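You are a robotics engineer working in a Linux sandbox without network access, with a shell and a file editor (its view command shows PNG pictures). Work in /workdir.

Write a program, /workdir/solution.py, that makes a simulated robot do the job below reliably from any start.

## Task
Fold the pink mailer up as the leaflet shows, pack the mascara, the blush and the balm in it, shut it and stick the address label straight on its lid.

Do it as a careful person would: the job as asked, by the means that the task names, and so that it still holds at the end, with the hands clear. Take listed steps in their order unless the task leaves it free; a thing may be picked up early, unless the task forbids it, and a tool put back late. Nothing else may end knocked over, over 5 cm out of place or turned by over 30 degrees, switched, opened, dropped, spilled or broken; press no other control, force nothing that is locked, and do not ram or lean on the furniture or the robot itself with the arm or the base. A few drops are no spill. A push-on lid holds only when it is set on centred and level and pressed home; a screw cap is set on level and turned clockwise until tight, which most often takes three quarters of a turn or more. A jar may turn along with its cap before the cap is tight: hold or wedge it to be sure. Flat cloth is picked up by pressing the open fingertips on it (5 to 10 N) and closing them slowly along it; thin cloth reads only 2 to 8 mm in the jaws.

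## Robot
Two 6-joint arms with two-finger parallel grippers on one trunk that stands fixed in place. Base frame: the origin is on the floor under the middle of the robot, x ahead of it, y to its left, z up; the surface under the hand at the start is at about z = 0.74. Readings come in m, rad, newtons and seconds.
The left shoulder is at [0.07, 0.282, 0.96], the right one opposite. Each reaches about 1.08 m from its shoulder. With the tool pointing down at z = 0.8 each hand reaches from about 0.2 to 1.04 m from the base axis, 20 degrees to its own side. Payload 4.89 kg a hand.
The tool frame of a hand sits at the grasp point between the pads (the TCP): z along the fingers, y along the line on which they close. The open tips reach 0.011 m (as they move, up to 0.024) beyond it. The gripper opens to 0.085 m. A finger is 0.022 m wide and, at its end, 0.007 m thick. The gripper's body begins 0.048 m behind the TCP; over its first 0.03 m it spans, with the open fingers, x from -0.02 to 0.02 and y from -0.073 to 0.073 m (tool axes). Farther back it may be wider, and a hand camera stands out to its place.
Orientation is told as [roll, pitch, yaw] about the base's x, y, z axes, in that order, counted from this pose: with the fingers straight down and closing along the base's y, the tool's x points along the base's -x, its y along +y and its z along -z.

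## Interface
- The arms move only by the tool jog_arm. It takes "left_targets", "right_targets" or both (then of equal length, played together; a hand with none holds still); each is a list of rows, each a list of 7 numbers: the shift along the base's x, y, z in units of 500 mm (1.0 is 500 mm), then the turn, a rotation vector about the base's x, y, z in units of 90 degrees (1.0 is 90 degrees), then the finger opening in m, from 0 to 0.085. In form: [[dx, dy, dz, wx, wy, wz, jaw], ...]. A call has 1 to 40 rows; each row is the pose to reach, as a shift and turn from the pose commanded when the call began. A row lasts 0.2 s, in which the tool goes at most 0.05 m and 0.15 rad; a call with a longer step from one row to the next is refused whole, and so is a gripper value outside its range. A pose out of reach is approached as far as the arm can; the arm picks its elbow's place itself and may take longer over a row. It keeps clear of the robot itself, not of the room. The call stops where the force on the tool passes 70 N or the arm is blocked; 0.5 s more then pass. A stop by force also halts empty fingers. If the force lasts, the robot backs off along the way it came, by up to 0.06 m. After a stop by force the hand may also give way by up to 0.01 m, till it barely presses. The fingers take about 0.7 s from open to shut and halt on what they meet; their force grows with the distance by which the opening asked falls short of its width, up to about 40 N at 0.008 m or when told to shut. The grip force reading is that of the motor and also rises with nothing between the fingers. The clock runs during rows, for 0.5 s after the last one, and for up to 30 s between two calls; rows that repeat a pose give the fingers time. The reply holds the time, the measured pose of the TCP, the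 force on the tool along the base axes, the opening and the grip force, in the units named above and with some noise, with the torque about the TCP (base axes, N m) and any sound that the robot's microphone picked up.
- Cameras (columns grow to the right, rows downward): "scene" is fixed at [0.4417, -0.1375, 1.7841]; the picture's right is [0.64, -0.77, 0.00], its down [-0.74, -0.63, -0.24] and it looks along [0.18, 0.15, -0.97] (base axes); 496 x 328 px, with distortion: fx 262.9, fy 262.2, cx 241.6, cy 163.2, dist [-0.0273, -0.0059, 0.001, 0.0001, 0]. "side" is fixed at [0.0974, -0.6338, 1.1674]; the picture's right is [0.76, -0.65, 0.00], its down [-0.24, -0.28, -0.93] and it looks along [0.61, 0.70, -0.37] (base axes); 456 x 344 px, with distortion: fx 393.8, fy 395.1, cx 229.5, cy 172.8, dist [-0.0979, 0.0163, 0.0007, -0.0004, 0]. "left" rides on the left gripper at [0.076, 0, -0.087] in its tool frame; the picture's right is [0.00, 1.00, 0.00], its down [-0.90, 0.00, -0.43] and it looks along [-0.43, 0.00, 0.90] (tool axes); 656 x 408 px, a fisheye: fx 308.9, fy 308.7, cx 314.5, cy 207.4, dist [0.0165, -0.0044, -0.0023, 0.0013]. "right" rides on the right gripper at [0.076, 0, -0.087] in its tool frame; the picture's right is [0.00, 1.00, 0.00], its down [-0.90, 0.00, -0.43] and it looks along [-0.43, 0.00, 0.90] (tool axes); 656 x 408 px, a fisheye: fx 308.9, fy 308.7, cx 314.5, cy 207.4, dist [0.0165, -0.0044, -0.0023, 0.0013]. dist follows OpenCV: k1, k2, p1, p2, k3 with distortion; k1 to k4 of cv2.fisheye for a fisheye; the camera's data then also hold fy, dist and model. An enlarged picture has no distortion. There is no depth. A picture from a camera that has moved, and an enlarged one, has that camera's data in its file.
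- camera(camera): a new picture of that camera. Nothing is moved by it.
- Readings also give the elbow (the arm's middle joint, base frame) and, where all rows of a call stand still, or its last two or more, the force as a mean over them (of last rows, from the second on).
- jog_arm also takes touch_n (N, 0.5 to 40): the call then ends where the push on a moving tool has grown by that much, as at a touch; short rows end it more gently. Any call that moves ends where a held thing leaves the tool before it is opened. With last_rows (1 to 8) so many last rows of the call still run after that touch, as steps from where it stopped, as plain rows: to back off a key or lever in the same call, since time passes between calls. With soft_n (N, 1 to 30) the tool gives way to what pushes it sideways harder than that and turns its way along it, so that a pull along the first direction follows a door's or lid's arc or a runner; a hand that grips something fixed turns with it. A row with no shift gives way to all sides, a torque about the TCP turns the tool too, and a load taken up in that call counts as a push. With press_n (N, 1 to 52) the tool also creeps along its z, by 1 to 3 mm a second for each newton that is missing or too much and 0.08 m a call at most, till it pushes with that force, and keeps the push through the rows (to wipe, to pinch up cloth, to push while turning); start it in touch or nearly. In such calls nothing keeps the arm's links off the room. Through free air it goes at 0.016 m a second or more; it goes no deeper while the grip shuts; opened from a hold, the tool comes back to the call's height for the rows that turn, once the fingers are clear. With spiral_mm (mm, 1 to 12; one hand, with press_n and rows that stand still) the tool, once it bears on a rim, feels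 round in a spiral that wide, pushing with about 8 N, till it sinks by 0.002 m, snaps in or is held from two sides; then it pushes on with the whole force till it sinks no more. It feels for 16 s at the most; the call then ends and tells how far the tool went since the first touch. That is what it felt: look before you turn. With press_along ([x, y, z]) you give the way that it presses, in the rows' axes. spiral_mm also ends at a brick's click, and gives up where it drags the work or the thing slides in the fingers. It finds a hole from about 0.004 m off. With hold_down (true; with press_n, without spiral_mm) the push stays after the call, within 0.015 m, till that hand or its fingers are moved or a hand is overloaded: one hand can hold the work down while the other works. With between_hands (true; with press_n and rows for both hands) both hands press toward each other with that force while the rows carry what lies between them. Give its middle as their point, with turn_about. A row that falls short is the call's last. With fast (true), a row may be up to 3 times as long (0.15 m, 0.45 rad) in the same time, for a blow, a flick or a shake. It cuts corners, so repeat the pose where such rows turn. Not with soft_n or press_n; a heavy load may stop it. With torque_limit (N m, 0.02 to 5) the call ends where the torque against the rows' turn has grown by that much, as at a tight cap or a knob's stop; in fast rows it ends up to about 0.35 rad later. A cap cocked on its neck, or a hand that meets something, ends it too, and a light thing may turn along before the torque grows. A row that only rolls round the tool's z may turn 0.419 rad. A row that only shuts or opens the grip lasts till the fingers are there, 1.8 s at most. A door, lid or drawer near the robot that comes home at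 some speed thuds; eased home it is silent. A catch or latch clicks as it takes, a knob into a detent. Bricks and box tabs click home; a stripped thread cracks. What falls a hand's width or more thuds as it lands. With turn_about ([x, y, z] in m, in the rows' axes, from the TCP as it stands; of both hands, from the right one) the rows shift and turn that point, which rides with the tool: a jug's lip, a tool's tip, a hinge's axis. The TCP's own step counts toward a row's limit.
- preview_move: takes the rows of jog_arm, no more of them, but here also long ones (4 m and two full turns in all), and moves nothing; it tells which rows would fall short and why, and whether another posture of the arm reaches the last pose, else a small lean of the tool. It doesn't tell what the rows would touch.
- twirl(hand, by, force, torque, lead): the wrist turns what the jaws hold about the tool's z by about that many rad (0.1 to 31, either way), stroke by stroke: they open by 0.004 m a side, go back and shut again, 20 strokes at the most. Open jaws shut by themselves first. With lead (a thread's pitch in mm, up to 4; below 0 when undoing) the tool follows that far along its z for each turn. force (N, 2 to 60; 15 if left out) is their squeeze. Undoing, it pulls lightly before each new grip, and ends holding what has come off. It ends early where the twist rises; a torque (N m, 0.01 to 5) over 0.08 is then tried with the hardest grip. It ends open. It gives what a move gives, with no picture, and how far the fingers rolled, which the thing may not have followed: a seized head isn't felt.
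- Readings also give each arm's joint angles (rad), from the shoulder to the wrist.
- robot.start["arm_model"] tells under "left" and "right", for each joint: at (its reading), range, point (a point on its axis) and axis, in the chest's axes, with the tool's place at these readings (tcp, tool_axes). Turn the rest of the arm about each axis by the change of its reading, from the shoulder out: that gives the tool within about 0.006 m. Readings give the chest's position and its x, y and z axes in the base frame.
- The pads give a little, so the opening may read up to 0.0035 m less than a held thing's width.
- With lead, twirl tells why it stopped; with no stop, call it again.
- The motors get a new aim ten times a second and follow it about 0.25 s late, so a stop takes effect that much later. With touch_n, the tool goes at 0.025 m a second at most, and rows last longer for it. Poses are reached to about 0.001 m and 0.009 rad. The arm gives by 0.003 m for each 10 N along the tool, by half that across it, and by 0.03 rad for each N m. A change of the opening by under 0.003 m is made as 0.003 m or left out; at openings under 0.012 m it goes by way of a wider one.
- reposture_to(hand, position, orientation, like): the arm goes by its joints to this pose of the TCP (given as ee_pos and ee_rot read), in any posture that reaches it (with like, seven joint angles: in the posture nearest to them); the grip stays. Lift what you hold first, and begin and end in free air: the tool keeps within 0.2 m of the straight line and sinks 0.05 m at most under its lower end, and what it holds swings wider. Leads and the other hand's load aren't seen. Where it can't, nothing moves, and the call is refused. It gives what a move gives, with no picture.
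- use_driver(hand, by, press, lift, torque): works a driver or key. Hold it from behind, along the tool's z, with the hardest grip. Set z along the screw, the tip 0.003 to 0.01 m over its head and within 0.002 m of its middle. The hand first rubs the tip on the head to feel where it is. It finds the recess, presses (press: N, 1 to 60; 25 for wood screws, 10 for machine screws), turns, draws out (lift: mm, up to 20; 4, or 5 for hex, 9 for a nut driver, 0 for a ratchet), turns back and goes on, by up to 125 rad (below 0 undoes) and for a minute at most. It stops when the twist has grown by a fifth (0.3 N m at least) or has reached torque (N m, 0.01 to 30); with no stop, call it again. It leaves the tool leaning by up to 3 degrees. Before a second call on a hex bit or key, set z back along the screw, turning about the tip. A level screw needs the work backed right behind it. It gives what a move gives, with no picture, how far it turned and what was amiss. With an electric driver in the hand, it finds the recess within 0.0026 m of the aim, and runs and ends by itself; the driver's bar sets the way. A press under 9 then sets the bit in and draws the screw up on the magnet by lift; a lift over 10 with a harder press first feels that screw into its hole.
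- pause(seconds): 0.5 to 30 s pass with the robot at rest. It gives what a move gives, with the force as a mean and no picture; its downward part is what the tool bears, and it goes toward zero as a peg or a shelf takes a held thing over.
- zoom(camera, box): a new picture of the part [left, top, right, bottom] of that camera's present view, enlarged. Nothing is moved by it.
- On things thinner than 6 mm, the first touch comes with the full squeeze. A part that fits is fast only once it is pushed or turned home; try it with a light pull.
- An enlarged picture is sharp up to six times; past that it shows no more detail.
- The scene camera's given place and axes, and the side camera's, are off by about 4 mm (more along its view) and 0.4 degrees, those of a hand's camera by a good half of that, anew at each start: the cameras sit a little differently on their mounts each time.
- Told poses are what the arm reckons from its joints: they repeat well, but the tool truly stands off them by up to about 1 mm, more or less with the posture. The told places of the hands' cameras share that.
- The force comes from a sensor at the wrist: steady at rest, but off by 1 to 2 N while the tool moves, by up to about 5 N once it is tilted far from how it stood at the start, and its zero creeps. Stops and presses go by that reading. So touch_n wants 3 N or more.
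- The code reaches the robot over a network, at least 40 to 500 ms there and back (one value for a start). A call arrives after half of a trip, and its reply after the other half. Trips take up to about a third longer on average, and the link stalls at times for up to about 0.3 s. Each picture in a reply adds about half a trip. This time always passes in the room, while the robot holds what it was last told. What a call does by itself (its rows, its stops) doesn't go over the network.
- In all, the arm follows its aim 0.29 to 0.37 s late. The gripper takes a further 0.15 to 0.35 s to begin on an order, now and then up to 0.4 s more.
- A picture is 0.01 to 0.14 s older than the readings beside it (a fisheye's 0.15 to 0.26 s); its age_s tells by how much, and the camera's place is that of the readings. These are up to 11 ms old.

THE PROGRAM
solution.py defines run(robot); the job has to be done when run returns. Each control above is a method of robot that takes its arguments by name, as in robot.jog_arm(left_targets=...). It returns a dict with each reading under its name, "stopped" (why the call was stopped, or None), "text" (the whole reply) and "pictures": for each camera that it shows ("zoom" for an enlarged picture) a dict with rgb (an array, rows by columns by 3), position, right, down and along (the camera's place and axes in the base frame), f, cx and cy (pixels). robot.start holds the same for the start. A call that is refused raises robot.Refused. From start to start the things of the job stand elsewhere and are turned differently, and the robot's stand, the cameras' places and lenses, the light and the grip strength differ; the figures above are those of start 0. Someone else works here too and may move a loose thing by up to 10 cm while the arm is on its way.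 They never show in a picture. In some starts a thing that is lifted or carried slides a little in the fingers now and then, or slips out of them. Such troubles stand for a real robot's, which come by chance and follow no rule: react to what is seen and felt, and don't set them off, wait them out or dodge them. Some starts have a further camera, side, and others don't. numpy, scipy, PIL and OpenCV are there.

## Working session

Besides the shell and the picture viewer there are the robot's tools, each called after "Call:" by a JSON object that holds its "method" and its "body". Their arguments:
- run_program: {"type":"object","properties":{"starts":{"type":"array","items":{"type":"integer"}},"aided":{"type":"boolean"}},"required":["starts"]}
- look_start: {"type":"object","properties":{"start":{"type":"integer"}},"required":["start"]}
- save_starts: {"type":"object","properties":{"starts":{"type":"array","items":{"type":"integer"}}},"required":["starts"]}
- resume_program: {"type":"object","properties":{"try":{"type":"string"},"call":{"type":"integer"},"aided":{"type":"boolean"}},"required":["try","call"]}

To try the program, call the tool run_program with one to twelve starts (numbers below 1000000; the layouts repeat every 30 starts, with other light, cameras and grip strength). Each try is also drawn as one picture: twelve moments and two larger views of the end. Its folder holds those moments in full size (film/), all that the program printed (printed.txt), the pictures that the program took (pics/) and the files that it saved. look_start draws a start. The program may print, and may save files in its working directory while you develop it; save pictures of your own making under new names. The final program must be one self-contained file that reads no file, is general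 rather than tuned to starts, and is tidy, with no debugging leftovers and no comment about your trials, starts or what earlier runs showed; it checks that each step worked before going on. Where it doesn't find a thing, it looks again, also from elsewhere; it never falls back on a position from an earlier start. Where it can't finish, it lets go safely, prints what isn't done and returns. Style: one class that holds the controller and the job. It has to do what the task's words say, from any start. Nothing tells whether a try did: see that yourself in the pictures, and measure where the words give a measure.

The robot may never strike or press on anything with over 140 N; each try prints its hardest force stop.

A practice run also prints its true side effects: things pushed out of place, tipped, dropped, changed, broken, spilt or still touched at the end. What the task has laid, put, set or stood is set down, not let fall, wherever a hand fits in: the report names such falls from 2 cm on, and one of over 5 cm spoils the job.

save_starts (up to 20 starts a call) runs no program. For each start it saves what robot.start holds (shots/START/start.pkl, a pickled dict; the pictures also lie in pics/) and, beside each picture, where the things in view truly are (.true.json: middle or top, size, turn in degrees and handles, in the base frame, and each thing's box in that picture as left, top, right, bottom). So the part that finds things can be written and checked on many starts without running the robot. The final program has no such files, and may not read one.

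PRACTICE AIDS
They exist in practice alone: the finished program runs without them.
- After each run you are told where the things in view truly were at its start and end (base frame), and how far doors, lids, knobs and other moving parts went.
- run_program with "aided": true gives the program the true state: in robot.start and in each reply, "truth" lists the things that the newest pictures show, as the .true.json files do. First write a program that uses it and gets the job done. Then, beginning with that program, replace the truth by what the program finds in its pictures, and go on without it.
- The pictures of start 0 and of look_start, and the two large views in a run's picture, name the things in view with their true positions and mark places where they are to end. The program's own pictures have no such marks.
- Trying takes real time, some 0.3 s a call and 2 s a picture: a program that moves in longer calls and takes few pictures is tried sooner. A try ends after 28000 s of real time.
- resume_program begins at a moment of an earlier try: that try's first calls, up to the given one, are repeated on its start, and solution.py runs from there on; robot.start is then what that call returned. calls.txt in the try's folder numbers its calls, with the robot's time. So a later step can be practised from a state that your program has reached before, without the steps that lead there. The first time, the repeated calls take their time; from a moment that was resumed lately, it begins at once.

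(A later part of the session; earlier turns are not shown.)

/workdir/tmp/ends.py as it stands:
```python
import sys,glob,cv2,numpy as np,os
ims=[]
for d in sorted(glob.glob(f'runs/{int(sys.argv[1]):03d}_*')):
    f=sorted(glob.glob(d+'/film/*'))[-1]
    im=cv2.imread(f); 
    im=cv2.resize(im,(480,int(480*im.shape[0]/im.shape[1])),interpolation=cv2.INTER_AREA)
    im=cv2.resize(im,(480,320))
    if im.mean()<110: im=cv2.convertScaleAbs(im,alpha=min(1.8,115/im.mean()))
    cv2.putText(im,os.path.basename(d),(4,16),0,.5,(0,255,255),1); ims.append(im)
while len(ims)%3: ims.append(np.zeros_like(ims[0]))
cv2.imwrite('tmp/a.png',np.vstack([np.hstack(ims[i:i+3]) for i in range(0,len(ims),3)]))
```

View /workdir/tmp/a.png

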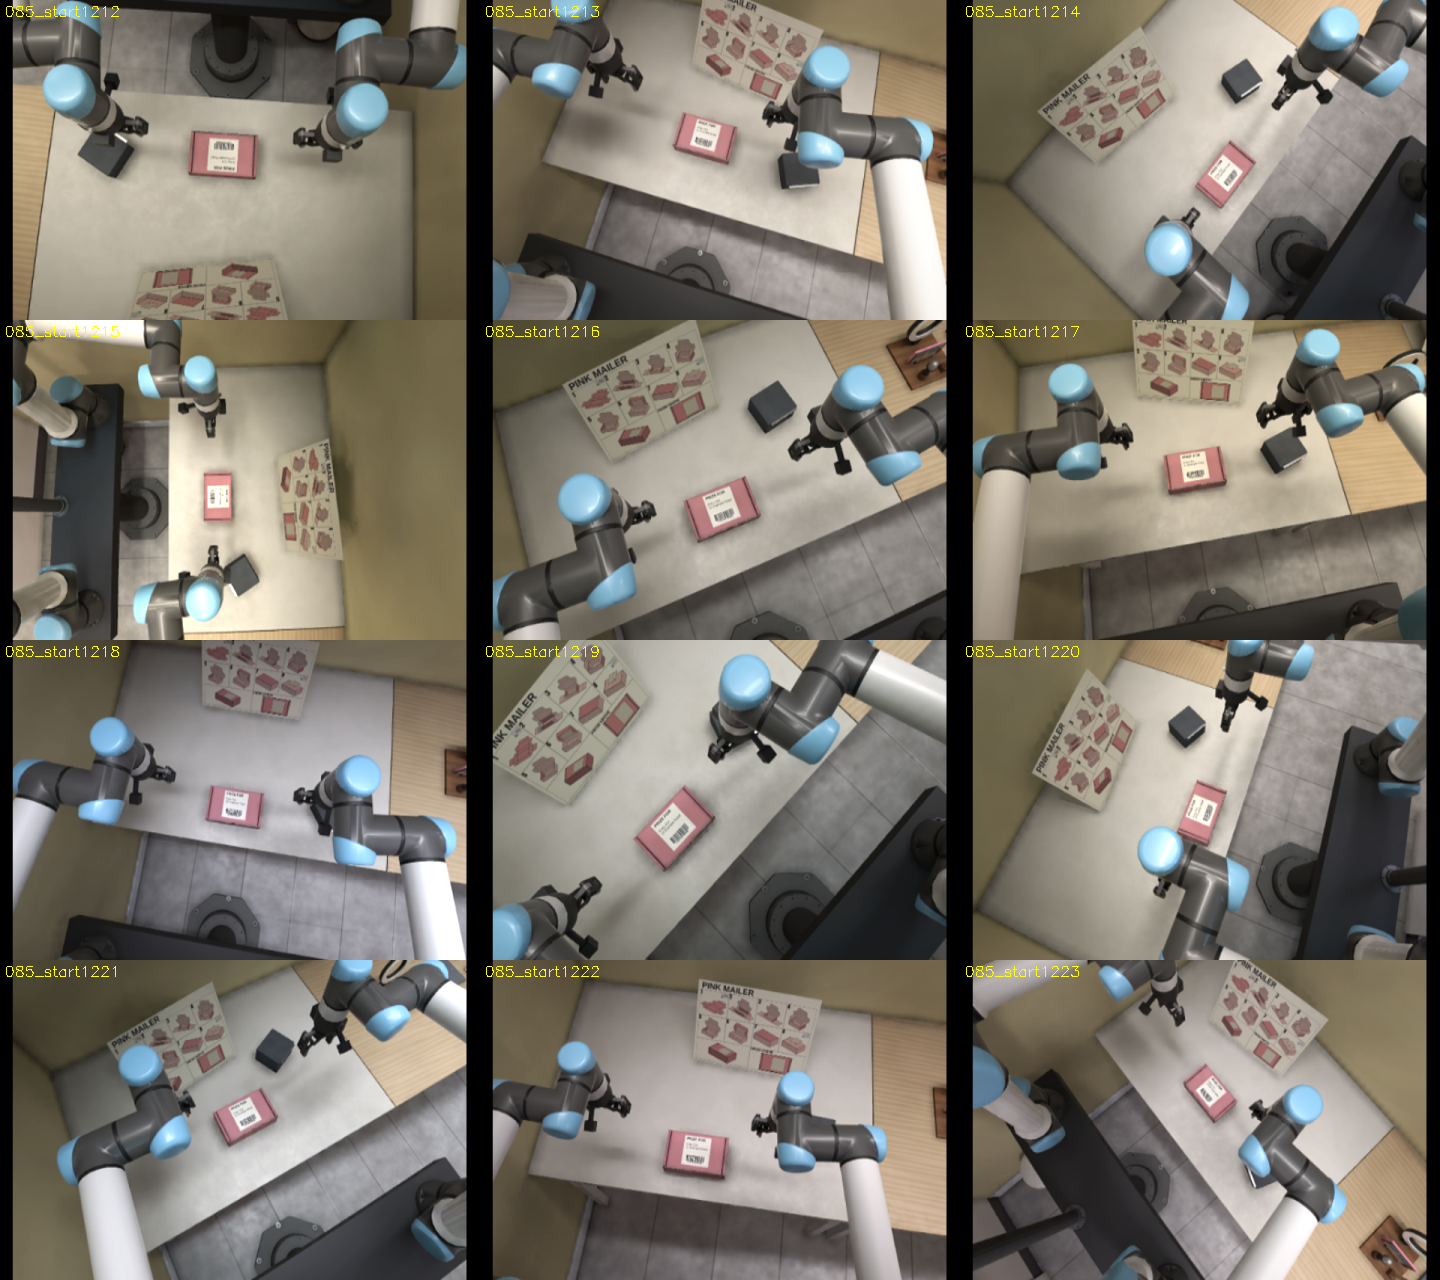

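Call:
{"method": "run_program", "body": {"starts": [1224,1225,1226,1227,1228,1229]}}

```text
start 1224: the program ran to its end; ended at 789 s after 316 calls; force stops 0; side effects: none; picture: runs/086_start1224/film.png
truly, at the start (base frame, m): pink mailer middle [0.607, 0.042, 0.741], turned -91.0 degrees; mascara middle [0.62, 0.411, 0.749], turned 6.0 degrees; pink mailer inside top [0.611, 0.042, 0.743], turned -91.0 degrees; blush middle [0.899, 0.262, 0.748], turned -4.0 degrees; balm middle [0.575, -0.269, 0.748], turned -133.0 degrees; address label middle [0.811, -0.346, 0.815], turned -82.0 degrees; pink mailer left wall top middle [0.61, 0.212, 0.741], turned to 0.0 degrees (shut 90.0, open 0.0); pink mailer left inner wall middle [0.61, 0.246, 0.741], turned to 0.0 degrees (shut 90.0, open 0.0); pink mailer left outer wall middle [0.609, 0.177, 0.741], turned to 0.0 degrees (shut 90.0, open 0.0); pink mailer left back ear middle [0.701, 0.168, 0.741], turned to 0.0 degrees (shut 90.0, open 0.0); pink mailer left front ear middle [0.517, 0.171, 0.741], turned to -0.0 degrees (shut 90.0, open 0.0); pink mailer left lid wing middle [0.794, 0.154, 0.741], turned to 0.0 degrees (shut 90.0, open 0.0); pink mailer back wall middle [0.7, 0.04, 0.741], turned to -0.0 degrees (shut 90.0, open 0.0); pink mailer front wall middle [0.514, 0.044, 0.741], turned to 0.0 degrees (shut 90.0, open 0.0); pink mailer right inner wall middle [0.603, -0.162, 0.741], turned to 0.0 degrees (shut 90.0, open 0.0); pink mailer right wall top middle [0.604, -0.128, 0.741], turned to 0.0 degrees (shut 90.0, open 0.0)
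truly, at the end (base frame, m): pink mailer middle [0.639, 0.013, 0.741], turned -90.0 degrees; mascara middle [0.64, 0.071, 0.752], turned 0.0 degrees; pink mailer inside top [0.643, 0.013, 0.743], turned -90.0 degrees; blush middle [0.645, 0.015, 0.751], turned 0.0 degrees; balm middle [0.62, -0.039, 0.751], turned -133.0 degrees; address label middle [0.642, 0.012, 0.804], turned -90.0 degrees; pink mailer right wall top middle [0.639, -0.087, 0.805], turned to 87.9 degrees (shut 90.0, open 0.0); pink mailer left wall top middle [0.639, 0.113, 0.805], turned to 85.9 degrees (shut 90.0, open 0.0); pink mailer right lid wing middle [0.64, -0.079, 0.779], turned to 89.0 degrees (shut 90.0, open 0.0); pink mailer right outer wall middle [0.639, -0.09, 0.773], turned to 89.6 degrees (shut 90.0, open 0.0); pink mailer right inner wall middle [0.639, -0.083, 0.774], turned to 91.4 degrees (shut 90.0, open 0.0); pink mailer right front ear middle [0.605, -0.087, 0.772], turned to 89.5 degrees (shut 90.0, open 0.0); pink mailer right back ear middle [0.673, -0.087, 0.771], turned to 89.5 degrees (shut 90.0, open 0.0); pink mailer left outer wall middle [0.639, 0.117, 0.773], turned to 89.6 degrees (shut 90.0, open 0.0); pink mailer left lid wing middle [0.64, 0.105, 0.779], turned to 89.0 degrees (shut 90.0, open 0.0); pink mailer left inner wall middle [0.639, 0.109, 0.774], turned to 93.4 degrees (shut 90.0, open 0.0)
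truly, parts that move: pink mailer left wall top turns from 90 (shut) to 0 (open) degrees: 0 at the start, 0 to 94.1 on the way, 85.9 at the end; pink mailer left inner wall turns from 90 (shut) to 0 (open) degrees: 0 at the start, 0 to 109.4 on the way, 93.4 at the end; pink mailer left outer wall turns from 90 (shut) to 0 (open) degrees: 0 at the start, 0 to 102 on the way, 89.6 at the end; pink mailer left back ear turns from 90 (shut) to 0 (open) degrees: 0 at the start, -0.9 to 138.5 on the way, 89.6 at the end; pink mailer left front ear turns from 90 (shut) to 0 (open) degrees: -0 at the start, -0.1 to 143.3 on the way, 89.5 at the end; pink mailer left lid wing turns from 90 (shut) to 0 (open) degrees: 0 at the start, 0 to 100.5 on the way, 89 at the end; pink mailer back wall turns from 90 (shut) to 0 (open) degrees: -0 at the start, -0.4 to 91.2 on the way, 90.7 at the end; pink mailer front wall turns from 90 (shut) to 0 (open) degrees: 0 at the start, 0 to 133.4 on the way, 89.3 at the end

start 1225: the program ran to its end; ended at 860 s after 345 calls; force stops 0; side effects: none; picture: runs/086_start1225/film.png
truly, at the start (base frame, m): pink mailer middle [0.625, 0.084, 0.741], turned -151.0 degrees; mascara middle [0.763, 0.361, 0.749], turned -84.0 degrees; pink mailer inside top [0.627, 0.08, 0.743], turned -151.0 degrees; blush middle [0.465, 0.253, 0.748], turned -10.0 degrees; balm middle [0.513, -0.349, 0.748], turned 111.0 degrees; address label middle [0.743, -0.282, 0.815], turned -74.0 degrees; pink mailer left front ear middle [0.692, 0.226, 0.741], turned to -0.0 degrees (shut 90.0, open 0.0); pink mailer front wall middle [0.58, 0.165, 0.741], turned to 0.0 degrees (shut 90.0, open 0.0); pink mailer left outer wall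 middle [0.743, 0.149, 0.741], turned to 0.0 degrees (shut 90.0, open 0.0); pink mailer left wall top middle [0.774, 0.166, 0.741], turned to 0.0 degrees (shut 90.0, open 0.0); pink mailer left inner wall middle [0.804, 0.183, 0.741], turned to 0.0 degrees (shut 90.0, open 0.0); pink mailer right lid wing middle [0.615, -0.134, 0.741], turned to 0.0 degrees (shut 90.0, open 0.0); pink mailer right back ear middle [0.559, -0.058, 0.741], turned to 0.0 degrees (shut 90.0, open 0.0); pink mailer right front ear middle [0.47, 0.102, 0.741], turned to -0.0 degrees (shut 90.0, open 0.0); pink mailer left back ear middle [0.781, 0.065, 0.741], turned to 0.0 degrees (shut 90.0, open 0.0); pink mailer right inner wall middle [0.447, -0.015, 0.741], turned to 0.0 degrees (shut 90.0, open 0.0)
truly, at the end (base frame, m): pink mailer middle [0.641, 0.016, 0.741], turned -90.0 degrees; mascara middle [0.643, 0.075, 0.752], turned 0.0 degrees; pink mailer inside top [0.645, 0.016, 0.743], turned -90.0 degrees; blush middle [0.645, 0.017, 0.751], turned -1.0 degrees; balm middle [0.621, -0.036, 0.751], turned 112.0 degrees; address label middle [0.644, 0.016, 0.804], turned -91.0 degrees; pink mailer right wall top middle [0.64, -0.085, 0.805], turned to 88.3 degrees (shut 90.0, open 0.0); pink mailer left wall top middle [0.641, 0.116, 0.805], turned to 87.3 degrees (shut 90.0, open 0.0); pink mailer right outer wall middle [0.64, -0.088, 0.773], turned to 89.6 degrees (shut 90.0, open 0.0); pink mailer right lid wing middle [0.641, -0.077, 0.779], turned to 89.0 degrees (shut 90.0, open 0.0); pink mailer right inner wall middle [0.64, -0.081, 0.774], turned to 91.1 degrees (shut 90.0, open 0.0); label feeder middle [0.776, -0.273, 0.777], turned -74.0 degrees; pink mailer left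 outer wall middle [0.641, 0.119, 0.773], turned to 89.6 degrees (shut 90.0, open 0.0); pink mailer left lid wing middle [0.642, 0.108, 0.779], turned to 89.0 degrees (shut 90.0, open 0.0); pink mailer right front ear middle [0.606, -0.084, 0.772], turned to 89.5 degrees (shut 90.0, open 0.0); pink mailer right back ear middle [0.674, -0.085, 0.771], turned to 89.5 degrees (shut 90.0, open 0.0)
truly, parts that move: pink mailer left front ear turns from 90 (shut) to 0 (open) degrees: -0 at the start, -0.8 to 141.7 on the way, 89.5 at the end; pink mailer front wall turns from 90 (shut) to 0 (open) degrees: 0 at the start, 0 to 134.6 on the way, 89.3 at the end; pink mailer left outer wall turns from 90 (shut) to 0 (open) degrees: 0 at the start, 0 to 101.9 on the way, 89.6 at the end; pink mailer left wall top turns from 90 (shut) to 0 (open) degrees: 0 at the start, -0.1 to 98.8 on the way, 87.3 at the end; pink mailer left inner wall turns from 90 (shut) to 0 (open) degrees: 0 at the start, 0 to 108.9 on the way, 92.1 at the end; pink mailer right lid wing turns from 90 (shut) to 0 (open) degrees: 0 at the start, -0.1 to 99.3 on the way, 89 at the end; pink mailer right back ear turns from 90 (shut) to 0 (open) degrees: 0 at the start, -0.9 to 136.8 on the way, 89.5 at the end; pink mailer right front ear turns from 90 (shut) to 0 (open) degrees: -0 at the start, -0.8 to 137.7 on the way, 89.5 at the end

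start 1226: the program ran to its end; ended at 769 s after 335 calls; force stops 0; side effects: none; picture: runs/086_start1226/film.png
truly, at the start (base frame, m): pink mailer middle [0.67, 0.067, 0.741], turned -153.0 degrees; mascara middle [0.652, 0.35, 0.749], turned 84.0 degrees; pink mailer inside top [0.671, 0.064, 0.743], turned -153.0 degrees; blush middle [0.554, 0.237, 0.748], turned -162.0 degrees; balm middle [0.559, -0.331, 0.748], turned 6.0 degrees; address label middle [0.794, -0.365, 0.815], turned -56.0 degrees; pink mailer right lid wing middle [0.652, -0.151, 0.741], turned to 0.0 degrees (shut 90.0, open 0.0); label feeder middle [0.823, -0.346, 0.777], turned -56.0 degrees; pink mailer left front ear middle [0.741, 0.207, 0.741], turned to -0.0 degrees (shut 90.0, open 0.0); pink mailer right back ear middle [0.599, -0.073, 0.741], turned to 0.0 degrees (shut 90.0, open 0.0); pink mailer tuck flap middle [0.795, -0.175, 0.741], turned to -0.0 degrees (shut 90.0, open 0.0); pink mailer lid middle [0.755, -0.097, 0.741], turned to -0.0 degrees (shut 90.0, open 0.0); pink mailer front wall middle [0.627, 0.149, 0.741], turned to 0.0 degrees (shut 90.0, open 0.0); pink mailer right inner wall middle [0.488, -0.027, 0.741], turned to 0.0 degrees (shut 90.0, open 0.0); pink mailer left outer wall middle [0.789, 0.129, 0.741], turned to 0.0 degrees (shut 90.0, open 0.0); pink mailer left wall top middle [0.82, 0.145, 0.741], turned to 0.0 degrees (shut 90.0, open 0.0)
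truly, at the end (base frame, m): pink mailer middle [0.636, 0.015, 0.741], turned -90.0 degrees; mascara middle [0.64, 0.074, 0.752], turned -1.0 degrees; pink mailer inside top [0.64, 0.015, 0.743], turned -90.0 degrees; blush middle [0.642, 0.016, 0.751], turned 179.0 degrees; balm middle [0.618, -0.036, 0.751], turned 7.0 degrees; address label middle [0.637, 0.014, 0.804], turned -90.0 degrees; pink mailer right wall top middle [0.636, -0.085, 0.805], turned to 88.1 degrees (shut 90.0, open 0.0); pink mailer left wall top middle [0.637, 0.116, 0.805], turned to 87.6 degrees (shut 90.0, open 0.0); pink mailer right lid wing middle [0.637, -0.077, 0.779], turned to 89.0 degrees (shut 90.0, open 0.0); pink mailer right outer wall middle [0.636, -0.088, 0.773], turned to 89.6 degrees (shut 90.0, open 0.0); pink mailer right inner wall middle [0.636, -0.081, 0.774], turned to 91.2 degrees (shut 90.0, open 0.0); pink mailer left outer wall middle [0.637, 0.119, 0.773], turned to 89.6 degrees (shut 90.0, open 0.0); pink mailer left lid wing middle [0.638, 0.108, 0.779], turned to 89.0 degrees (shut 90.0, open 0.0); pink mailer right back ear middle [0.669, -0.085, 0.771], turned to 89.5 degrees (shut 90.0, open 0.0); pink mailer right front ear middle [0.601, -0.084, 0.772], turned to 89.5 degrees (shut 90.0, open 0.0); pink mailer left inner wall middle [0.637, 0.112, 0.774], turned to 91.8 degrees (shut 90.0, open 0.0)
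truly, parts that move: pink mailer right lid wing turns from 90 (shut) to 0 (open) degrees: 0 at the start, 0 to 99.6 on the way, 89 at the end; pink mailer left front ear turns from 90 (shut) to 0 (open) degrees: -0 at the start, -0.3 to 141.2 on the way, 89.5 at the end; pink mailer right back ear turns from 90 (shut) to 0 (open) degrees: 0 at the start, -1 to 135 on the way, 89.5 at the end; pink mailer tuck flap turns from 90 (shut) to 0 (open) degrees: -0 at the start, -0 to 126.4 on the way, 88.1 at the end; pink mailer lid turns from 90 (shut) to 0 (open) degrees: -0 at the start, -49.2 to 91.5 on the way, 91.5 at the end; pink mailer front wall turns from 90 (shut) to 0 (open) degrees: 0 at the start, 0 to 134.2 on the way, 89.3 at the end; pink mailer right inner wall turns from 90 (shut) to 0 (open) degrees: 0 at the start, 0 to 108.7 on the way, 91.2 at the end; pink mailer left outer wall turns from 90 (shut) to 0 (open) degrees: 0 at the start, 0 to 102 on the way, 89.6 at the end

start 1227: the program ran to its end; ended at 679 s after 305 calls; force stops 0; side effects: none; picture: runs/086_start1227/film.png
truly, at the start (base frame, m): pink mailer middle [0.654, 0.021, 0.741], turned -93.0 degrees; mascara middle [0.829, 0.287, 0.749], turned 112.0 degrees; pink mailer inside top [0.658, 0.021, 0.743], turned -93.0 degrees; blush middle [0.638, 0.375, 0.748], turned -134.0 degrees; balm middle [0.638, -0.304, 0.748], turned 2.0 degrees; address label middle [0.786, -0.299, 0.815], turned -59.0 degrees; pink mailer left front ear middle [0.569, 0.152, 0.741], turned to -0.0 degrees (shut 90.0, open 0.0); pink mailer left inner wall middle [0.664, 0.225, 0.741], turned to 0.0 degrees (shut 90.0, open 0.0); pink mailer left wall top middle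 [0.662, 0.19, 0.741], turned to 0.0 degrees (shut 90.0, open 0.0); pink mailer left outer wall middle [0.66, 0.156, 0.741], turned to 0.0 degrees (shut 90.0, open 0.0); label feeder middle [0.816, -0.281, 0.777], turned -59.0 degrees; pink mailer front wall middle [0.562, 0.025, 0.741], turned to 0.0 degrees (shut 90.0, open 0.0); pink mailer right inner wall middle [0.645, -0.183, 0.741], turned to 0.0 degrees (shut 90.0, open 0.0); pink mailer left back ear middle [0.752, 0.144, 0.741], turned to 0.0 degrees (shut 90.0, open 0.0); pink mailer right wall top middle [0.646, -0.149, 0.741], turned to 0.0 degrees (shut 90.0, open 0.0); pink mailer right outer wall middle [0.648, -0.114, 0.741], turned to 0.0 degrees (shut 90.0, open 0.0)
truly, at the end (base frame, m): pink mailer middle [0.639, 0.015, 0.741], turned -90.0 degrees; mascara middle [0.639, 0.073, 0.752], turned -180.0 degrees; pink mailer inside top [0.643, 0.015, 0.743], turned -90.0 degrees; blush middle [0.644, 0.016, 0.751], turned 179.0 degrees; balm middle [0.619, -0.041, 0.751], turned -9.0 degrees; address label middle [0.642, 0.015, 0.804], turned -90.0 degrees; pink mailer right wall top middle [0.638, -0.085, 0.805], turned to 86.8 degrees (shut 90.0, open 0.0); pink mailer left wall top middle [0.639, 0.116, 0.805], turned to 86.4 degrees (shut 90.0, open 0.0); pink mailer right lid wing middle [0.639, -0.077, 0.779], turned to 89.0 degrees (shut 90.0, open 0.0); pink mailer right outer wall middle [0.638, -0.088, 0.773], turned to 89.6 degrees (shut 90.0, open 0.0); pink mailer right inner wall middle [0.638, -0.081, 0.774], turned to 92.5 degrees (shut 90.0, open 0.0); pink mailer left outer wall middle [0.639, 0.119, 0.773], turned to 89.6 degrees (shut 90.0, open 0.0); pink mailer left lid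 wing middle [0.64, 0.108, 0.779], turned to 89.0 degrees (shut 90.0, open 0.0); pink mailer right front ear middle [0.604, -0.085, 0.772], turned to 89.5 degrees (shut 90.0, open 0.0); pink mailer right back ear middle [0.672, -0.085, 0.771], turned to 89.5 degrees (shut 90.0, open 0.0); pink mailer left inner wall middle [0.639, 0.112, 0.774], turned to 93.0 degrees (shut 90.0, open 0.0)
truly, parts that move: pink mailer left front ear turns from 90 (shut) to 0 (open) degrees: -0 at the start, -0.1 to 142.2 on the way, 89.5 at the end; pink mailer left inner wall turns from 90 (shut) to 0 (open) degrees: 0 at the start, 0 to 109.3 on the way, 93 at the end; pink mailer left wall top turns from 90 (shut) to 0 (open) degrees: 0 at the start, 0 to 95.6 on the way, 86.4 at the end; pink mailer left outer wall turns from 90 (shut) to 0 (open) degrees: 0 at the start, 0 to 102.3 on the way, 89.6 at the end; pink mailer front wall turns from 90 (shut) to 0 (open) degrees: 0 at the start, 0 to 134.1 on the way, 89.3 at the end; pink mailer right inner wall turns from 90 (shut) to 0 (open) degrees: 0 at the start, 0 to 109.8 on the way, 92.5 at the end; pink mailer left back ear turns from 90 (shut) to 0 (open) degrees: 0 at the start, -0.8 to 138.3 on the way, 89.5 at the end; pink mailer right wall top turns from 90 (shut) to 0 (open) degrees: 0 at the start, 0 to 98.6 on the way, 86.8 at the end

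start 1228: the program ran to its end; ended at 783 s after 351 calls; force stops 0; side effects: none; picture: runs/086_start1228/film.png
truly, at the start (base frame, m): pink mailer middle [0.612, 0.021, 0.741], turned -58.0 degrees; mascara middle [0.826, 0.363, 0.749], turned 111.0 degrees; pink mailer inside top [0.615, 0.023, 0.743], turned -58.0 degrees; blush middle [0.582, 0.291, 0.748], turned -34.0 degrees; balm middle [0.482, -0.326, 0.748], turned 8.0 degrees; address label middle [0.579, -0.341, 0.815], turned -112.0 degrees; pink mailer left back ear middle [0.622, 0.177, 0.741], turned to 0.0 degrees (shut 90.0, open 0.0); pink mailer right front ear middle [0.602, -0.136, 0.741], turned to -0.0 degrees (shut 90.0, open 0.0); label feeder middle [0.612, -0.354, 0.777], turned -112.0 degrees; pink mailer left inner wall middle [0.503, 0.193, 0.741], turned to 0.0 degrees (shut 90.0, open 0.0); pink mailer left wall top middle [0.521, 0.164, 0.741], turned to 0.0 degrees (shut 90.0, open 0.0); pink mailer right inner wall middle [0.72, -0.152, 0.741], turned to 0.0 degrees (shut 90.0, open 0.0); pink mailer right wall top middle [0.702, -0.123, 0.741], turned to 0.0 degrees (shut 90.0, open 0.0); pink mailer left lid wing middle [0.707, 0.217, 0.741], turned to 0.0 degrees (shut 90.0, open 0.0); pink mailer left outer wall middle [0.54, 0.135, 0.741], turned to 0.0 degrees (shut 90.0, open 0.0); pink mailer right outer wall middle [0.684, -0.094, 0.741], turned to 0.0 degrees (shut 90.0, open 0.0)
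truly, at the end (base frame, m): pink mailer middle [0.639, 0.016, 0.741], turned -90.0 degrees; mascara middle [0.641, 0.072, 0.752], turned -178.0 degrees; pink mailer inside top [0.643, 0.016, 0.743], turned -90.0 degrees; blush middle [0.645, 0.018, 0.751], turned -1.0 degrees; balm middle [0.62, -0.044, 0.751], turned 30.0 degrees; address label middle [0.641, 0.015, 0.804], turned -90.0 degrees; pink mailer right wall top middle [0.639, -0.085, 0.805], turned to 88.5 degrees (shut 90.0, open 0.0); pink mailer left wall top middle [0.639, 0.116, 0.805], turned to 87.5 degrees (shut 90.0, open 0.0); label feeder middle [0.612, -0.354, 0.777], turned -112.0 degrees; pink mailer right outer wall middle [0.639, -0.088, 0.773], turned to 89.6 degrees (shut 90.0, open 0.0); pink mailer right lid wing middle [0.639, -0.077, 0.779], turned to 89.0 degrees (shut 90.0, open 0.0); pink mailer right inner wall middle [0.639, -0.081, 0.774], turned to 90.8 degrees (shut 90.0, open 0.0); pink mailer left outer wall middle [0.639, 0.119, 0.773], turned to 89.6 degrees (shut 90.0, open 0.0); pink mailer left lid wing middle [0.639, 0.108, 0.779], turned to 89.0 degrees (shut 90.0, open 0.0); pink mailer right back ear middle [0.672, -0.084, 0.771], turned to 89.5 degrees (shut 90.0, open 0.0); pink mailer right front ear middle [0.604, -0.084, 0.772], turned to 89.5 degrees (shut 90.0, open 0.0)
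truly, parts that move: pink mailer left back ear turns from 90 (shut) to 0 (open) degrees: 0 at the start, -0.9 to 139.5 on the way, 89.5 at the end; pink mailer right front ear turns from 90 (shut) to 0 (open) degrees: -0 at the start, -1 to 138 on the way, 89.5 at the end; pink mailer left inner wall turns from 90 (shut) to 0 (open) degrees: 0 at the start, 0 to 110.1 on the way, 91.8 at the end; pink mailer left wall top turns from 90 (shut) to 0 (open) degrees: 0 at the start, -0.1 to 98.6 on the way, 87.5 at the end; pink mailer right inner wall turns from 90 (shut) to 0 (open) degrees: 0 at the start, 0 to 108.3 on the way, 90.8 at the end; pink mailer right wall top turns from 90 (shut) to 0 (open) degrees: 0 at the start, -0.1 to 99.6 on the way, 88.5 at the end; pink mailer left lid wing turns from 90 (shut) to 0 (open) degrees: 0 at the start, 0 to 99.5 on the way, 89 at the end; pink mailer left outer wall turns from 90 (shut) to 0 (open) degrees: 0 at the start, 0 to 102 on the way, 89.6 at the end

start 1229: the program ran to its end; ended at 782 s after 353 calls; force stops 0; side effects: none; picture: runs/086_start1229/film.png
truly, at the start (base frame, m): pink mailer middle [0.695, 0.011, 0.741], turned -137.0 degrees; mascara middle [0.613, 0.328, 0.749], turned -71.0 degrees; pink mailer inside top [0.697, 0.008, 0.743], turned -137.0 degrees; blush middle [0.797, 0.271, 0.748], turned -41.0 degrees; balm middle [0.628, -0.225, 0.748], turned -116.0 degrees; address label middle [0.739, -0.312, 0.815], turned -97.0 degrees; pink mailer right inner wall middle [0.546, -0.13, 0.741], turned to 0.0 degrees (shut 90.0, open 0.0); pink mailer right wall top middle [0.571, -0.106, 0.741], turned to 0.0 degrees (shut 90.0, open 0.0); pink mailer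 right outer wall middle [0.597, -0.082, 0.741], turned to 0.0 degrees (shut 90.0, open 0.0); pink mailer right back ear middle [0.665, -0.143, 0.741], turned to 0.0 degrees (shut 90.0, open 0.0); pink mailer right front ear middle [0.539, -0.01, 0.741], turned to -0.0 degrees (shut 90.0, open 0.0); pink mailer right lid wing middle [0.738, -0.203, 0.741], turned to 0.0 degrees (shut 90.0, open 0.0); pink mailer back wall middle [0.759, -0.057, 0.741], turned to -0.0 degrees (shut 90.0, open 0.0); label feeder middle [0.774, -0.316, 0.777], turned -97.0 degrees; pink mailer lid middle [0.822, -0.123, 0.741], turned to -0.0 degrees (shut 90.0, open 0.0); pink mailer front wall middle [0.631, 0.078, 0.741], turned to 0.0 degrees (shut 90.0, open 0.0)
truly, at the end (base frame, m): pink mailer middle [0.638, 0.015, 0.741], turned -90.0 degrees; mascara middle [0.641, 0.075, 0.752], turned 0.0 degrees; pink mailer inside top [0.642, 0.015, 0.743], turned -90.0 degrees; blush middle [0.645, 0.016, 0.751], turned 0.0 degrees; balm middle [0.62, -0.04, 0.751], turned -107.0 degrees; address label middle [0.641, 0.014, 0.804], turned -90.0 degrees; pink mailer right wall top middle [0.638, -0.086, 0.805], turned to 88.3 degrees (shut 90.0, open 0.0); pink mailer left wall top middle [0.638, 0.115, 0.805], turned to 85.5 degrees (shut 90.0, open 0.0); pink mailer right lid wing middle [0.639, -0.078, 0.779], turned to 89.0 degrees (shut 90.0, open 0.0); pink mailer right outer wall middle [0.638, -0.089, 0.773], turned to 89.6 degrees (shut 90.0, open 0.0); pink mailer right inner wall middle [0.638, -0.082, 0.774], turned to 91.0 degrees (shut 90.0, open 0.0); pink mailer right back ear middle [0.672, -0.085, 0.771], turned to 89.5 degrees (shut 90.0, open 0.0); pink mailer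 right front ear middle [0.604, -0.086, 0.772], turned to 89.5 degrees (shut 90.0, open 0.0); pink mailer left outer wall middle [0.638, 0.118, 0.773], turned to 89.6 degrees (shut 90.0, open 0.0); pink mailer left lid wing middle [0.639, 0.107, 0.779], turned to 89.0 degrees (shut 90.0, open 0.0); pink mailer left inner wall middle [0.638, 0.111, 0.774], turned to 93.8 degrees (shut 90.0, open 0.0)
truly, parts that move: pink mailer right inner wall turns from 90 (shut) to 0 (open) degrees: 0 at the start, 0 to 109.5 on the way, 91 at the end; pink mailer right wall top turns from 90 (shut) to 0 (open) degrees: 0 at the start, 0 to 99.6 on the way, 88.3 at the end; pink mailer right outer wall turns from 90 (shut) to 0 (open) degrees: 0 at the start, 0 to 90.4 on the way, 89.6 at the end; pink mailer right back ear turns from 90 (shut) to 0 (open) degrees: 0 at the start, -0.9 to 135.2 on the way, 89.5 at the end; pink mailer right front ear turns from 90 (shut) to 0 (open) degrees: -0 at the start, -0.3 to 137.7 on the way, 89.5 at the end; pink mailer right lid wing turns from 90 (shut) to 0 (open) degrees: 0 at the start, 0 to 99.6 on the way, 89 at the end; pink mailer back wall turns from 90 (shut) to 0 (open) degrees: -0 at the start, -0.4 to 91.2 on the way, 90.7 at the end; pink mailer lid turns from 90 (shut) to 0 (open) degrees: -0 at the start, -50.6 to 91.5 on the way, 91.5 at the end
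```

```bash
cd /workdir && cmp solution.py tmp/solution_084.py && cmp solution.py runs/086_start1229/solution.py && echo "solution unchanged" && python3 tmp/ends.py 86 && for d in runs/084_* runs/085_* runs/086_*; do [ -s $d/printed.txt ] && echo "$d: $(cat $d/printed.txt)"; done; echo ---; head -12 runs/084_start1208/calls.txt | cut -c1-260; echo ---; grep -c . runs/084_start1208/calls.txt; grep -il "left the tool\|thud" runs/08[456]_*/calls.txt; echo ---; grep -n "truth\|open(\|np.load\|pickle\|imread\|imwrite" solution.py
```

```text
solution unchanged
runs/084_start1204: Could not pack the mascara: the mascara is not in the fingers
runs/084_start1208: Could not make room for the mailer: stopped in row 4 (right hand): the held thing left the tool; the commanded pose is now the measured one
runs/084_start1210: Could not pack the mascara: the mascara is not in the fingers
runs/085_start1214: Could not pack the mascara: the fingers came down on the mascara or beside it
---
1 1.7 s jog_arm
2 2.1 s camera
3 2.6 s camera
4 3.3 s camera
5 8.4 s jog_arm
6 8.8 s camera
7 9.3 s camera
8 13.5 s jog_arm
9 13.9 s camera
10 14.5 s camera
11 19.8 s jog_arm
12 22.4 s jog_arm
---
378
---
```

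View /workdir/tmp/a.png

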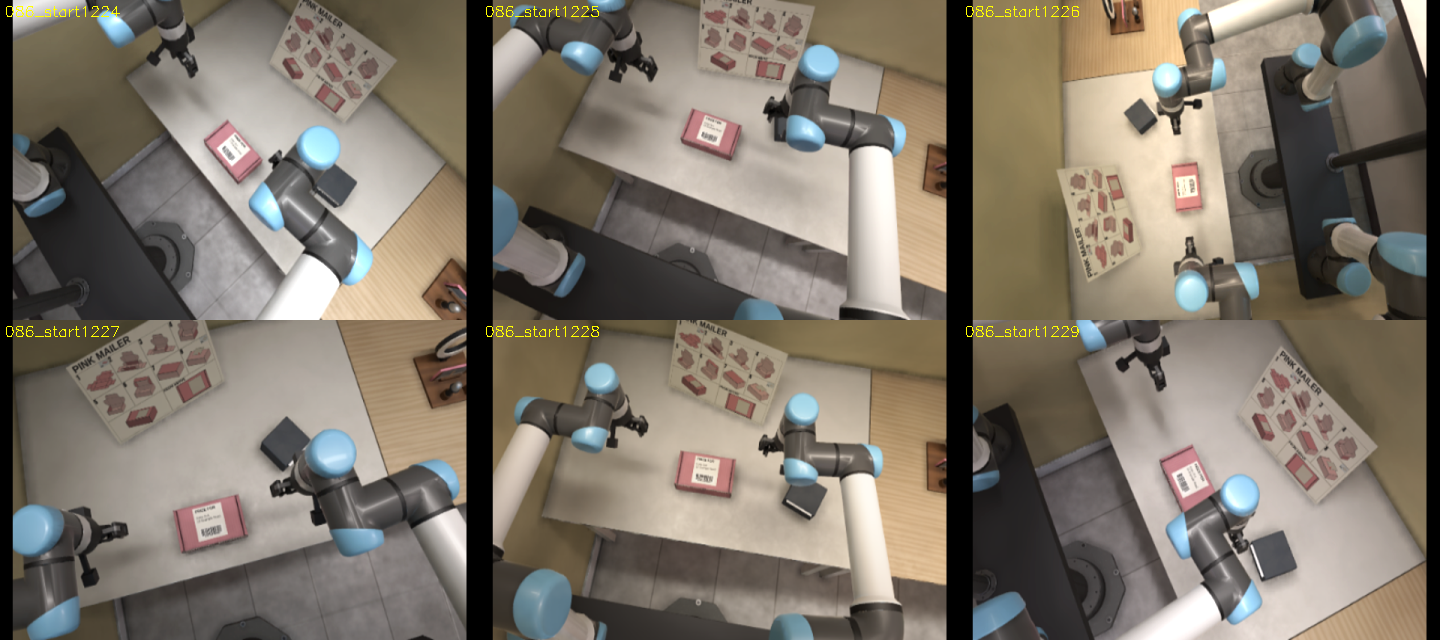

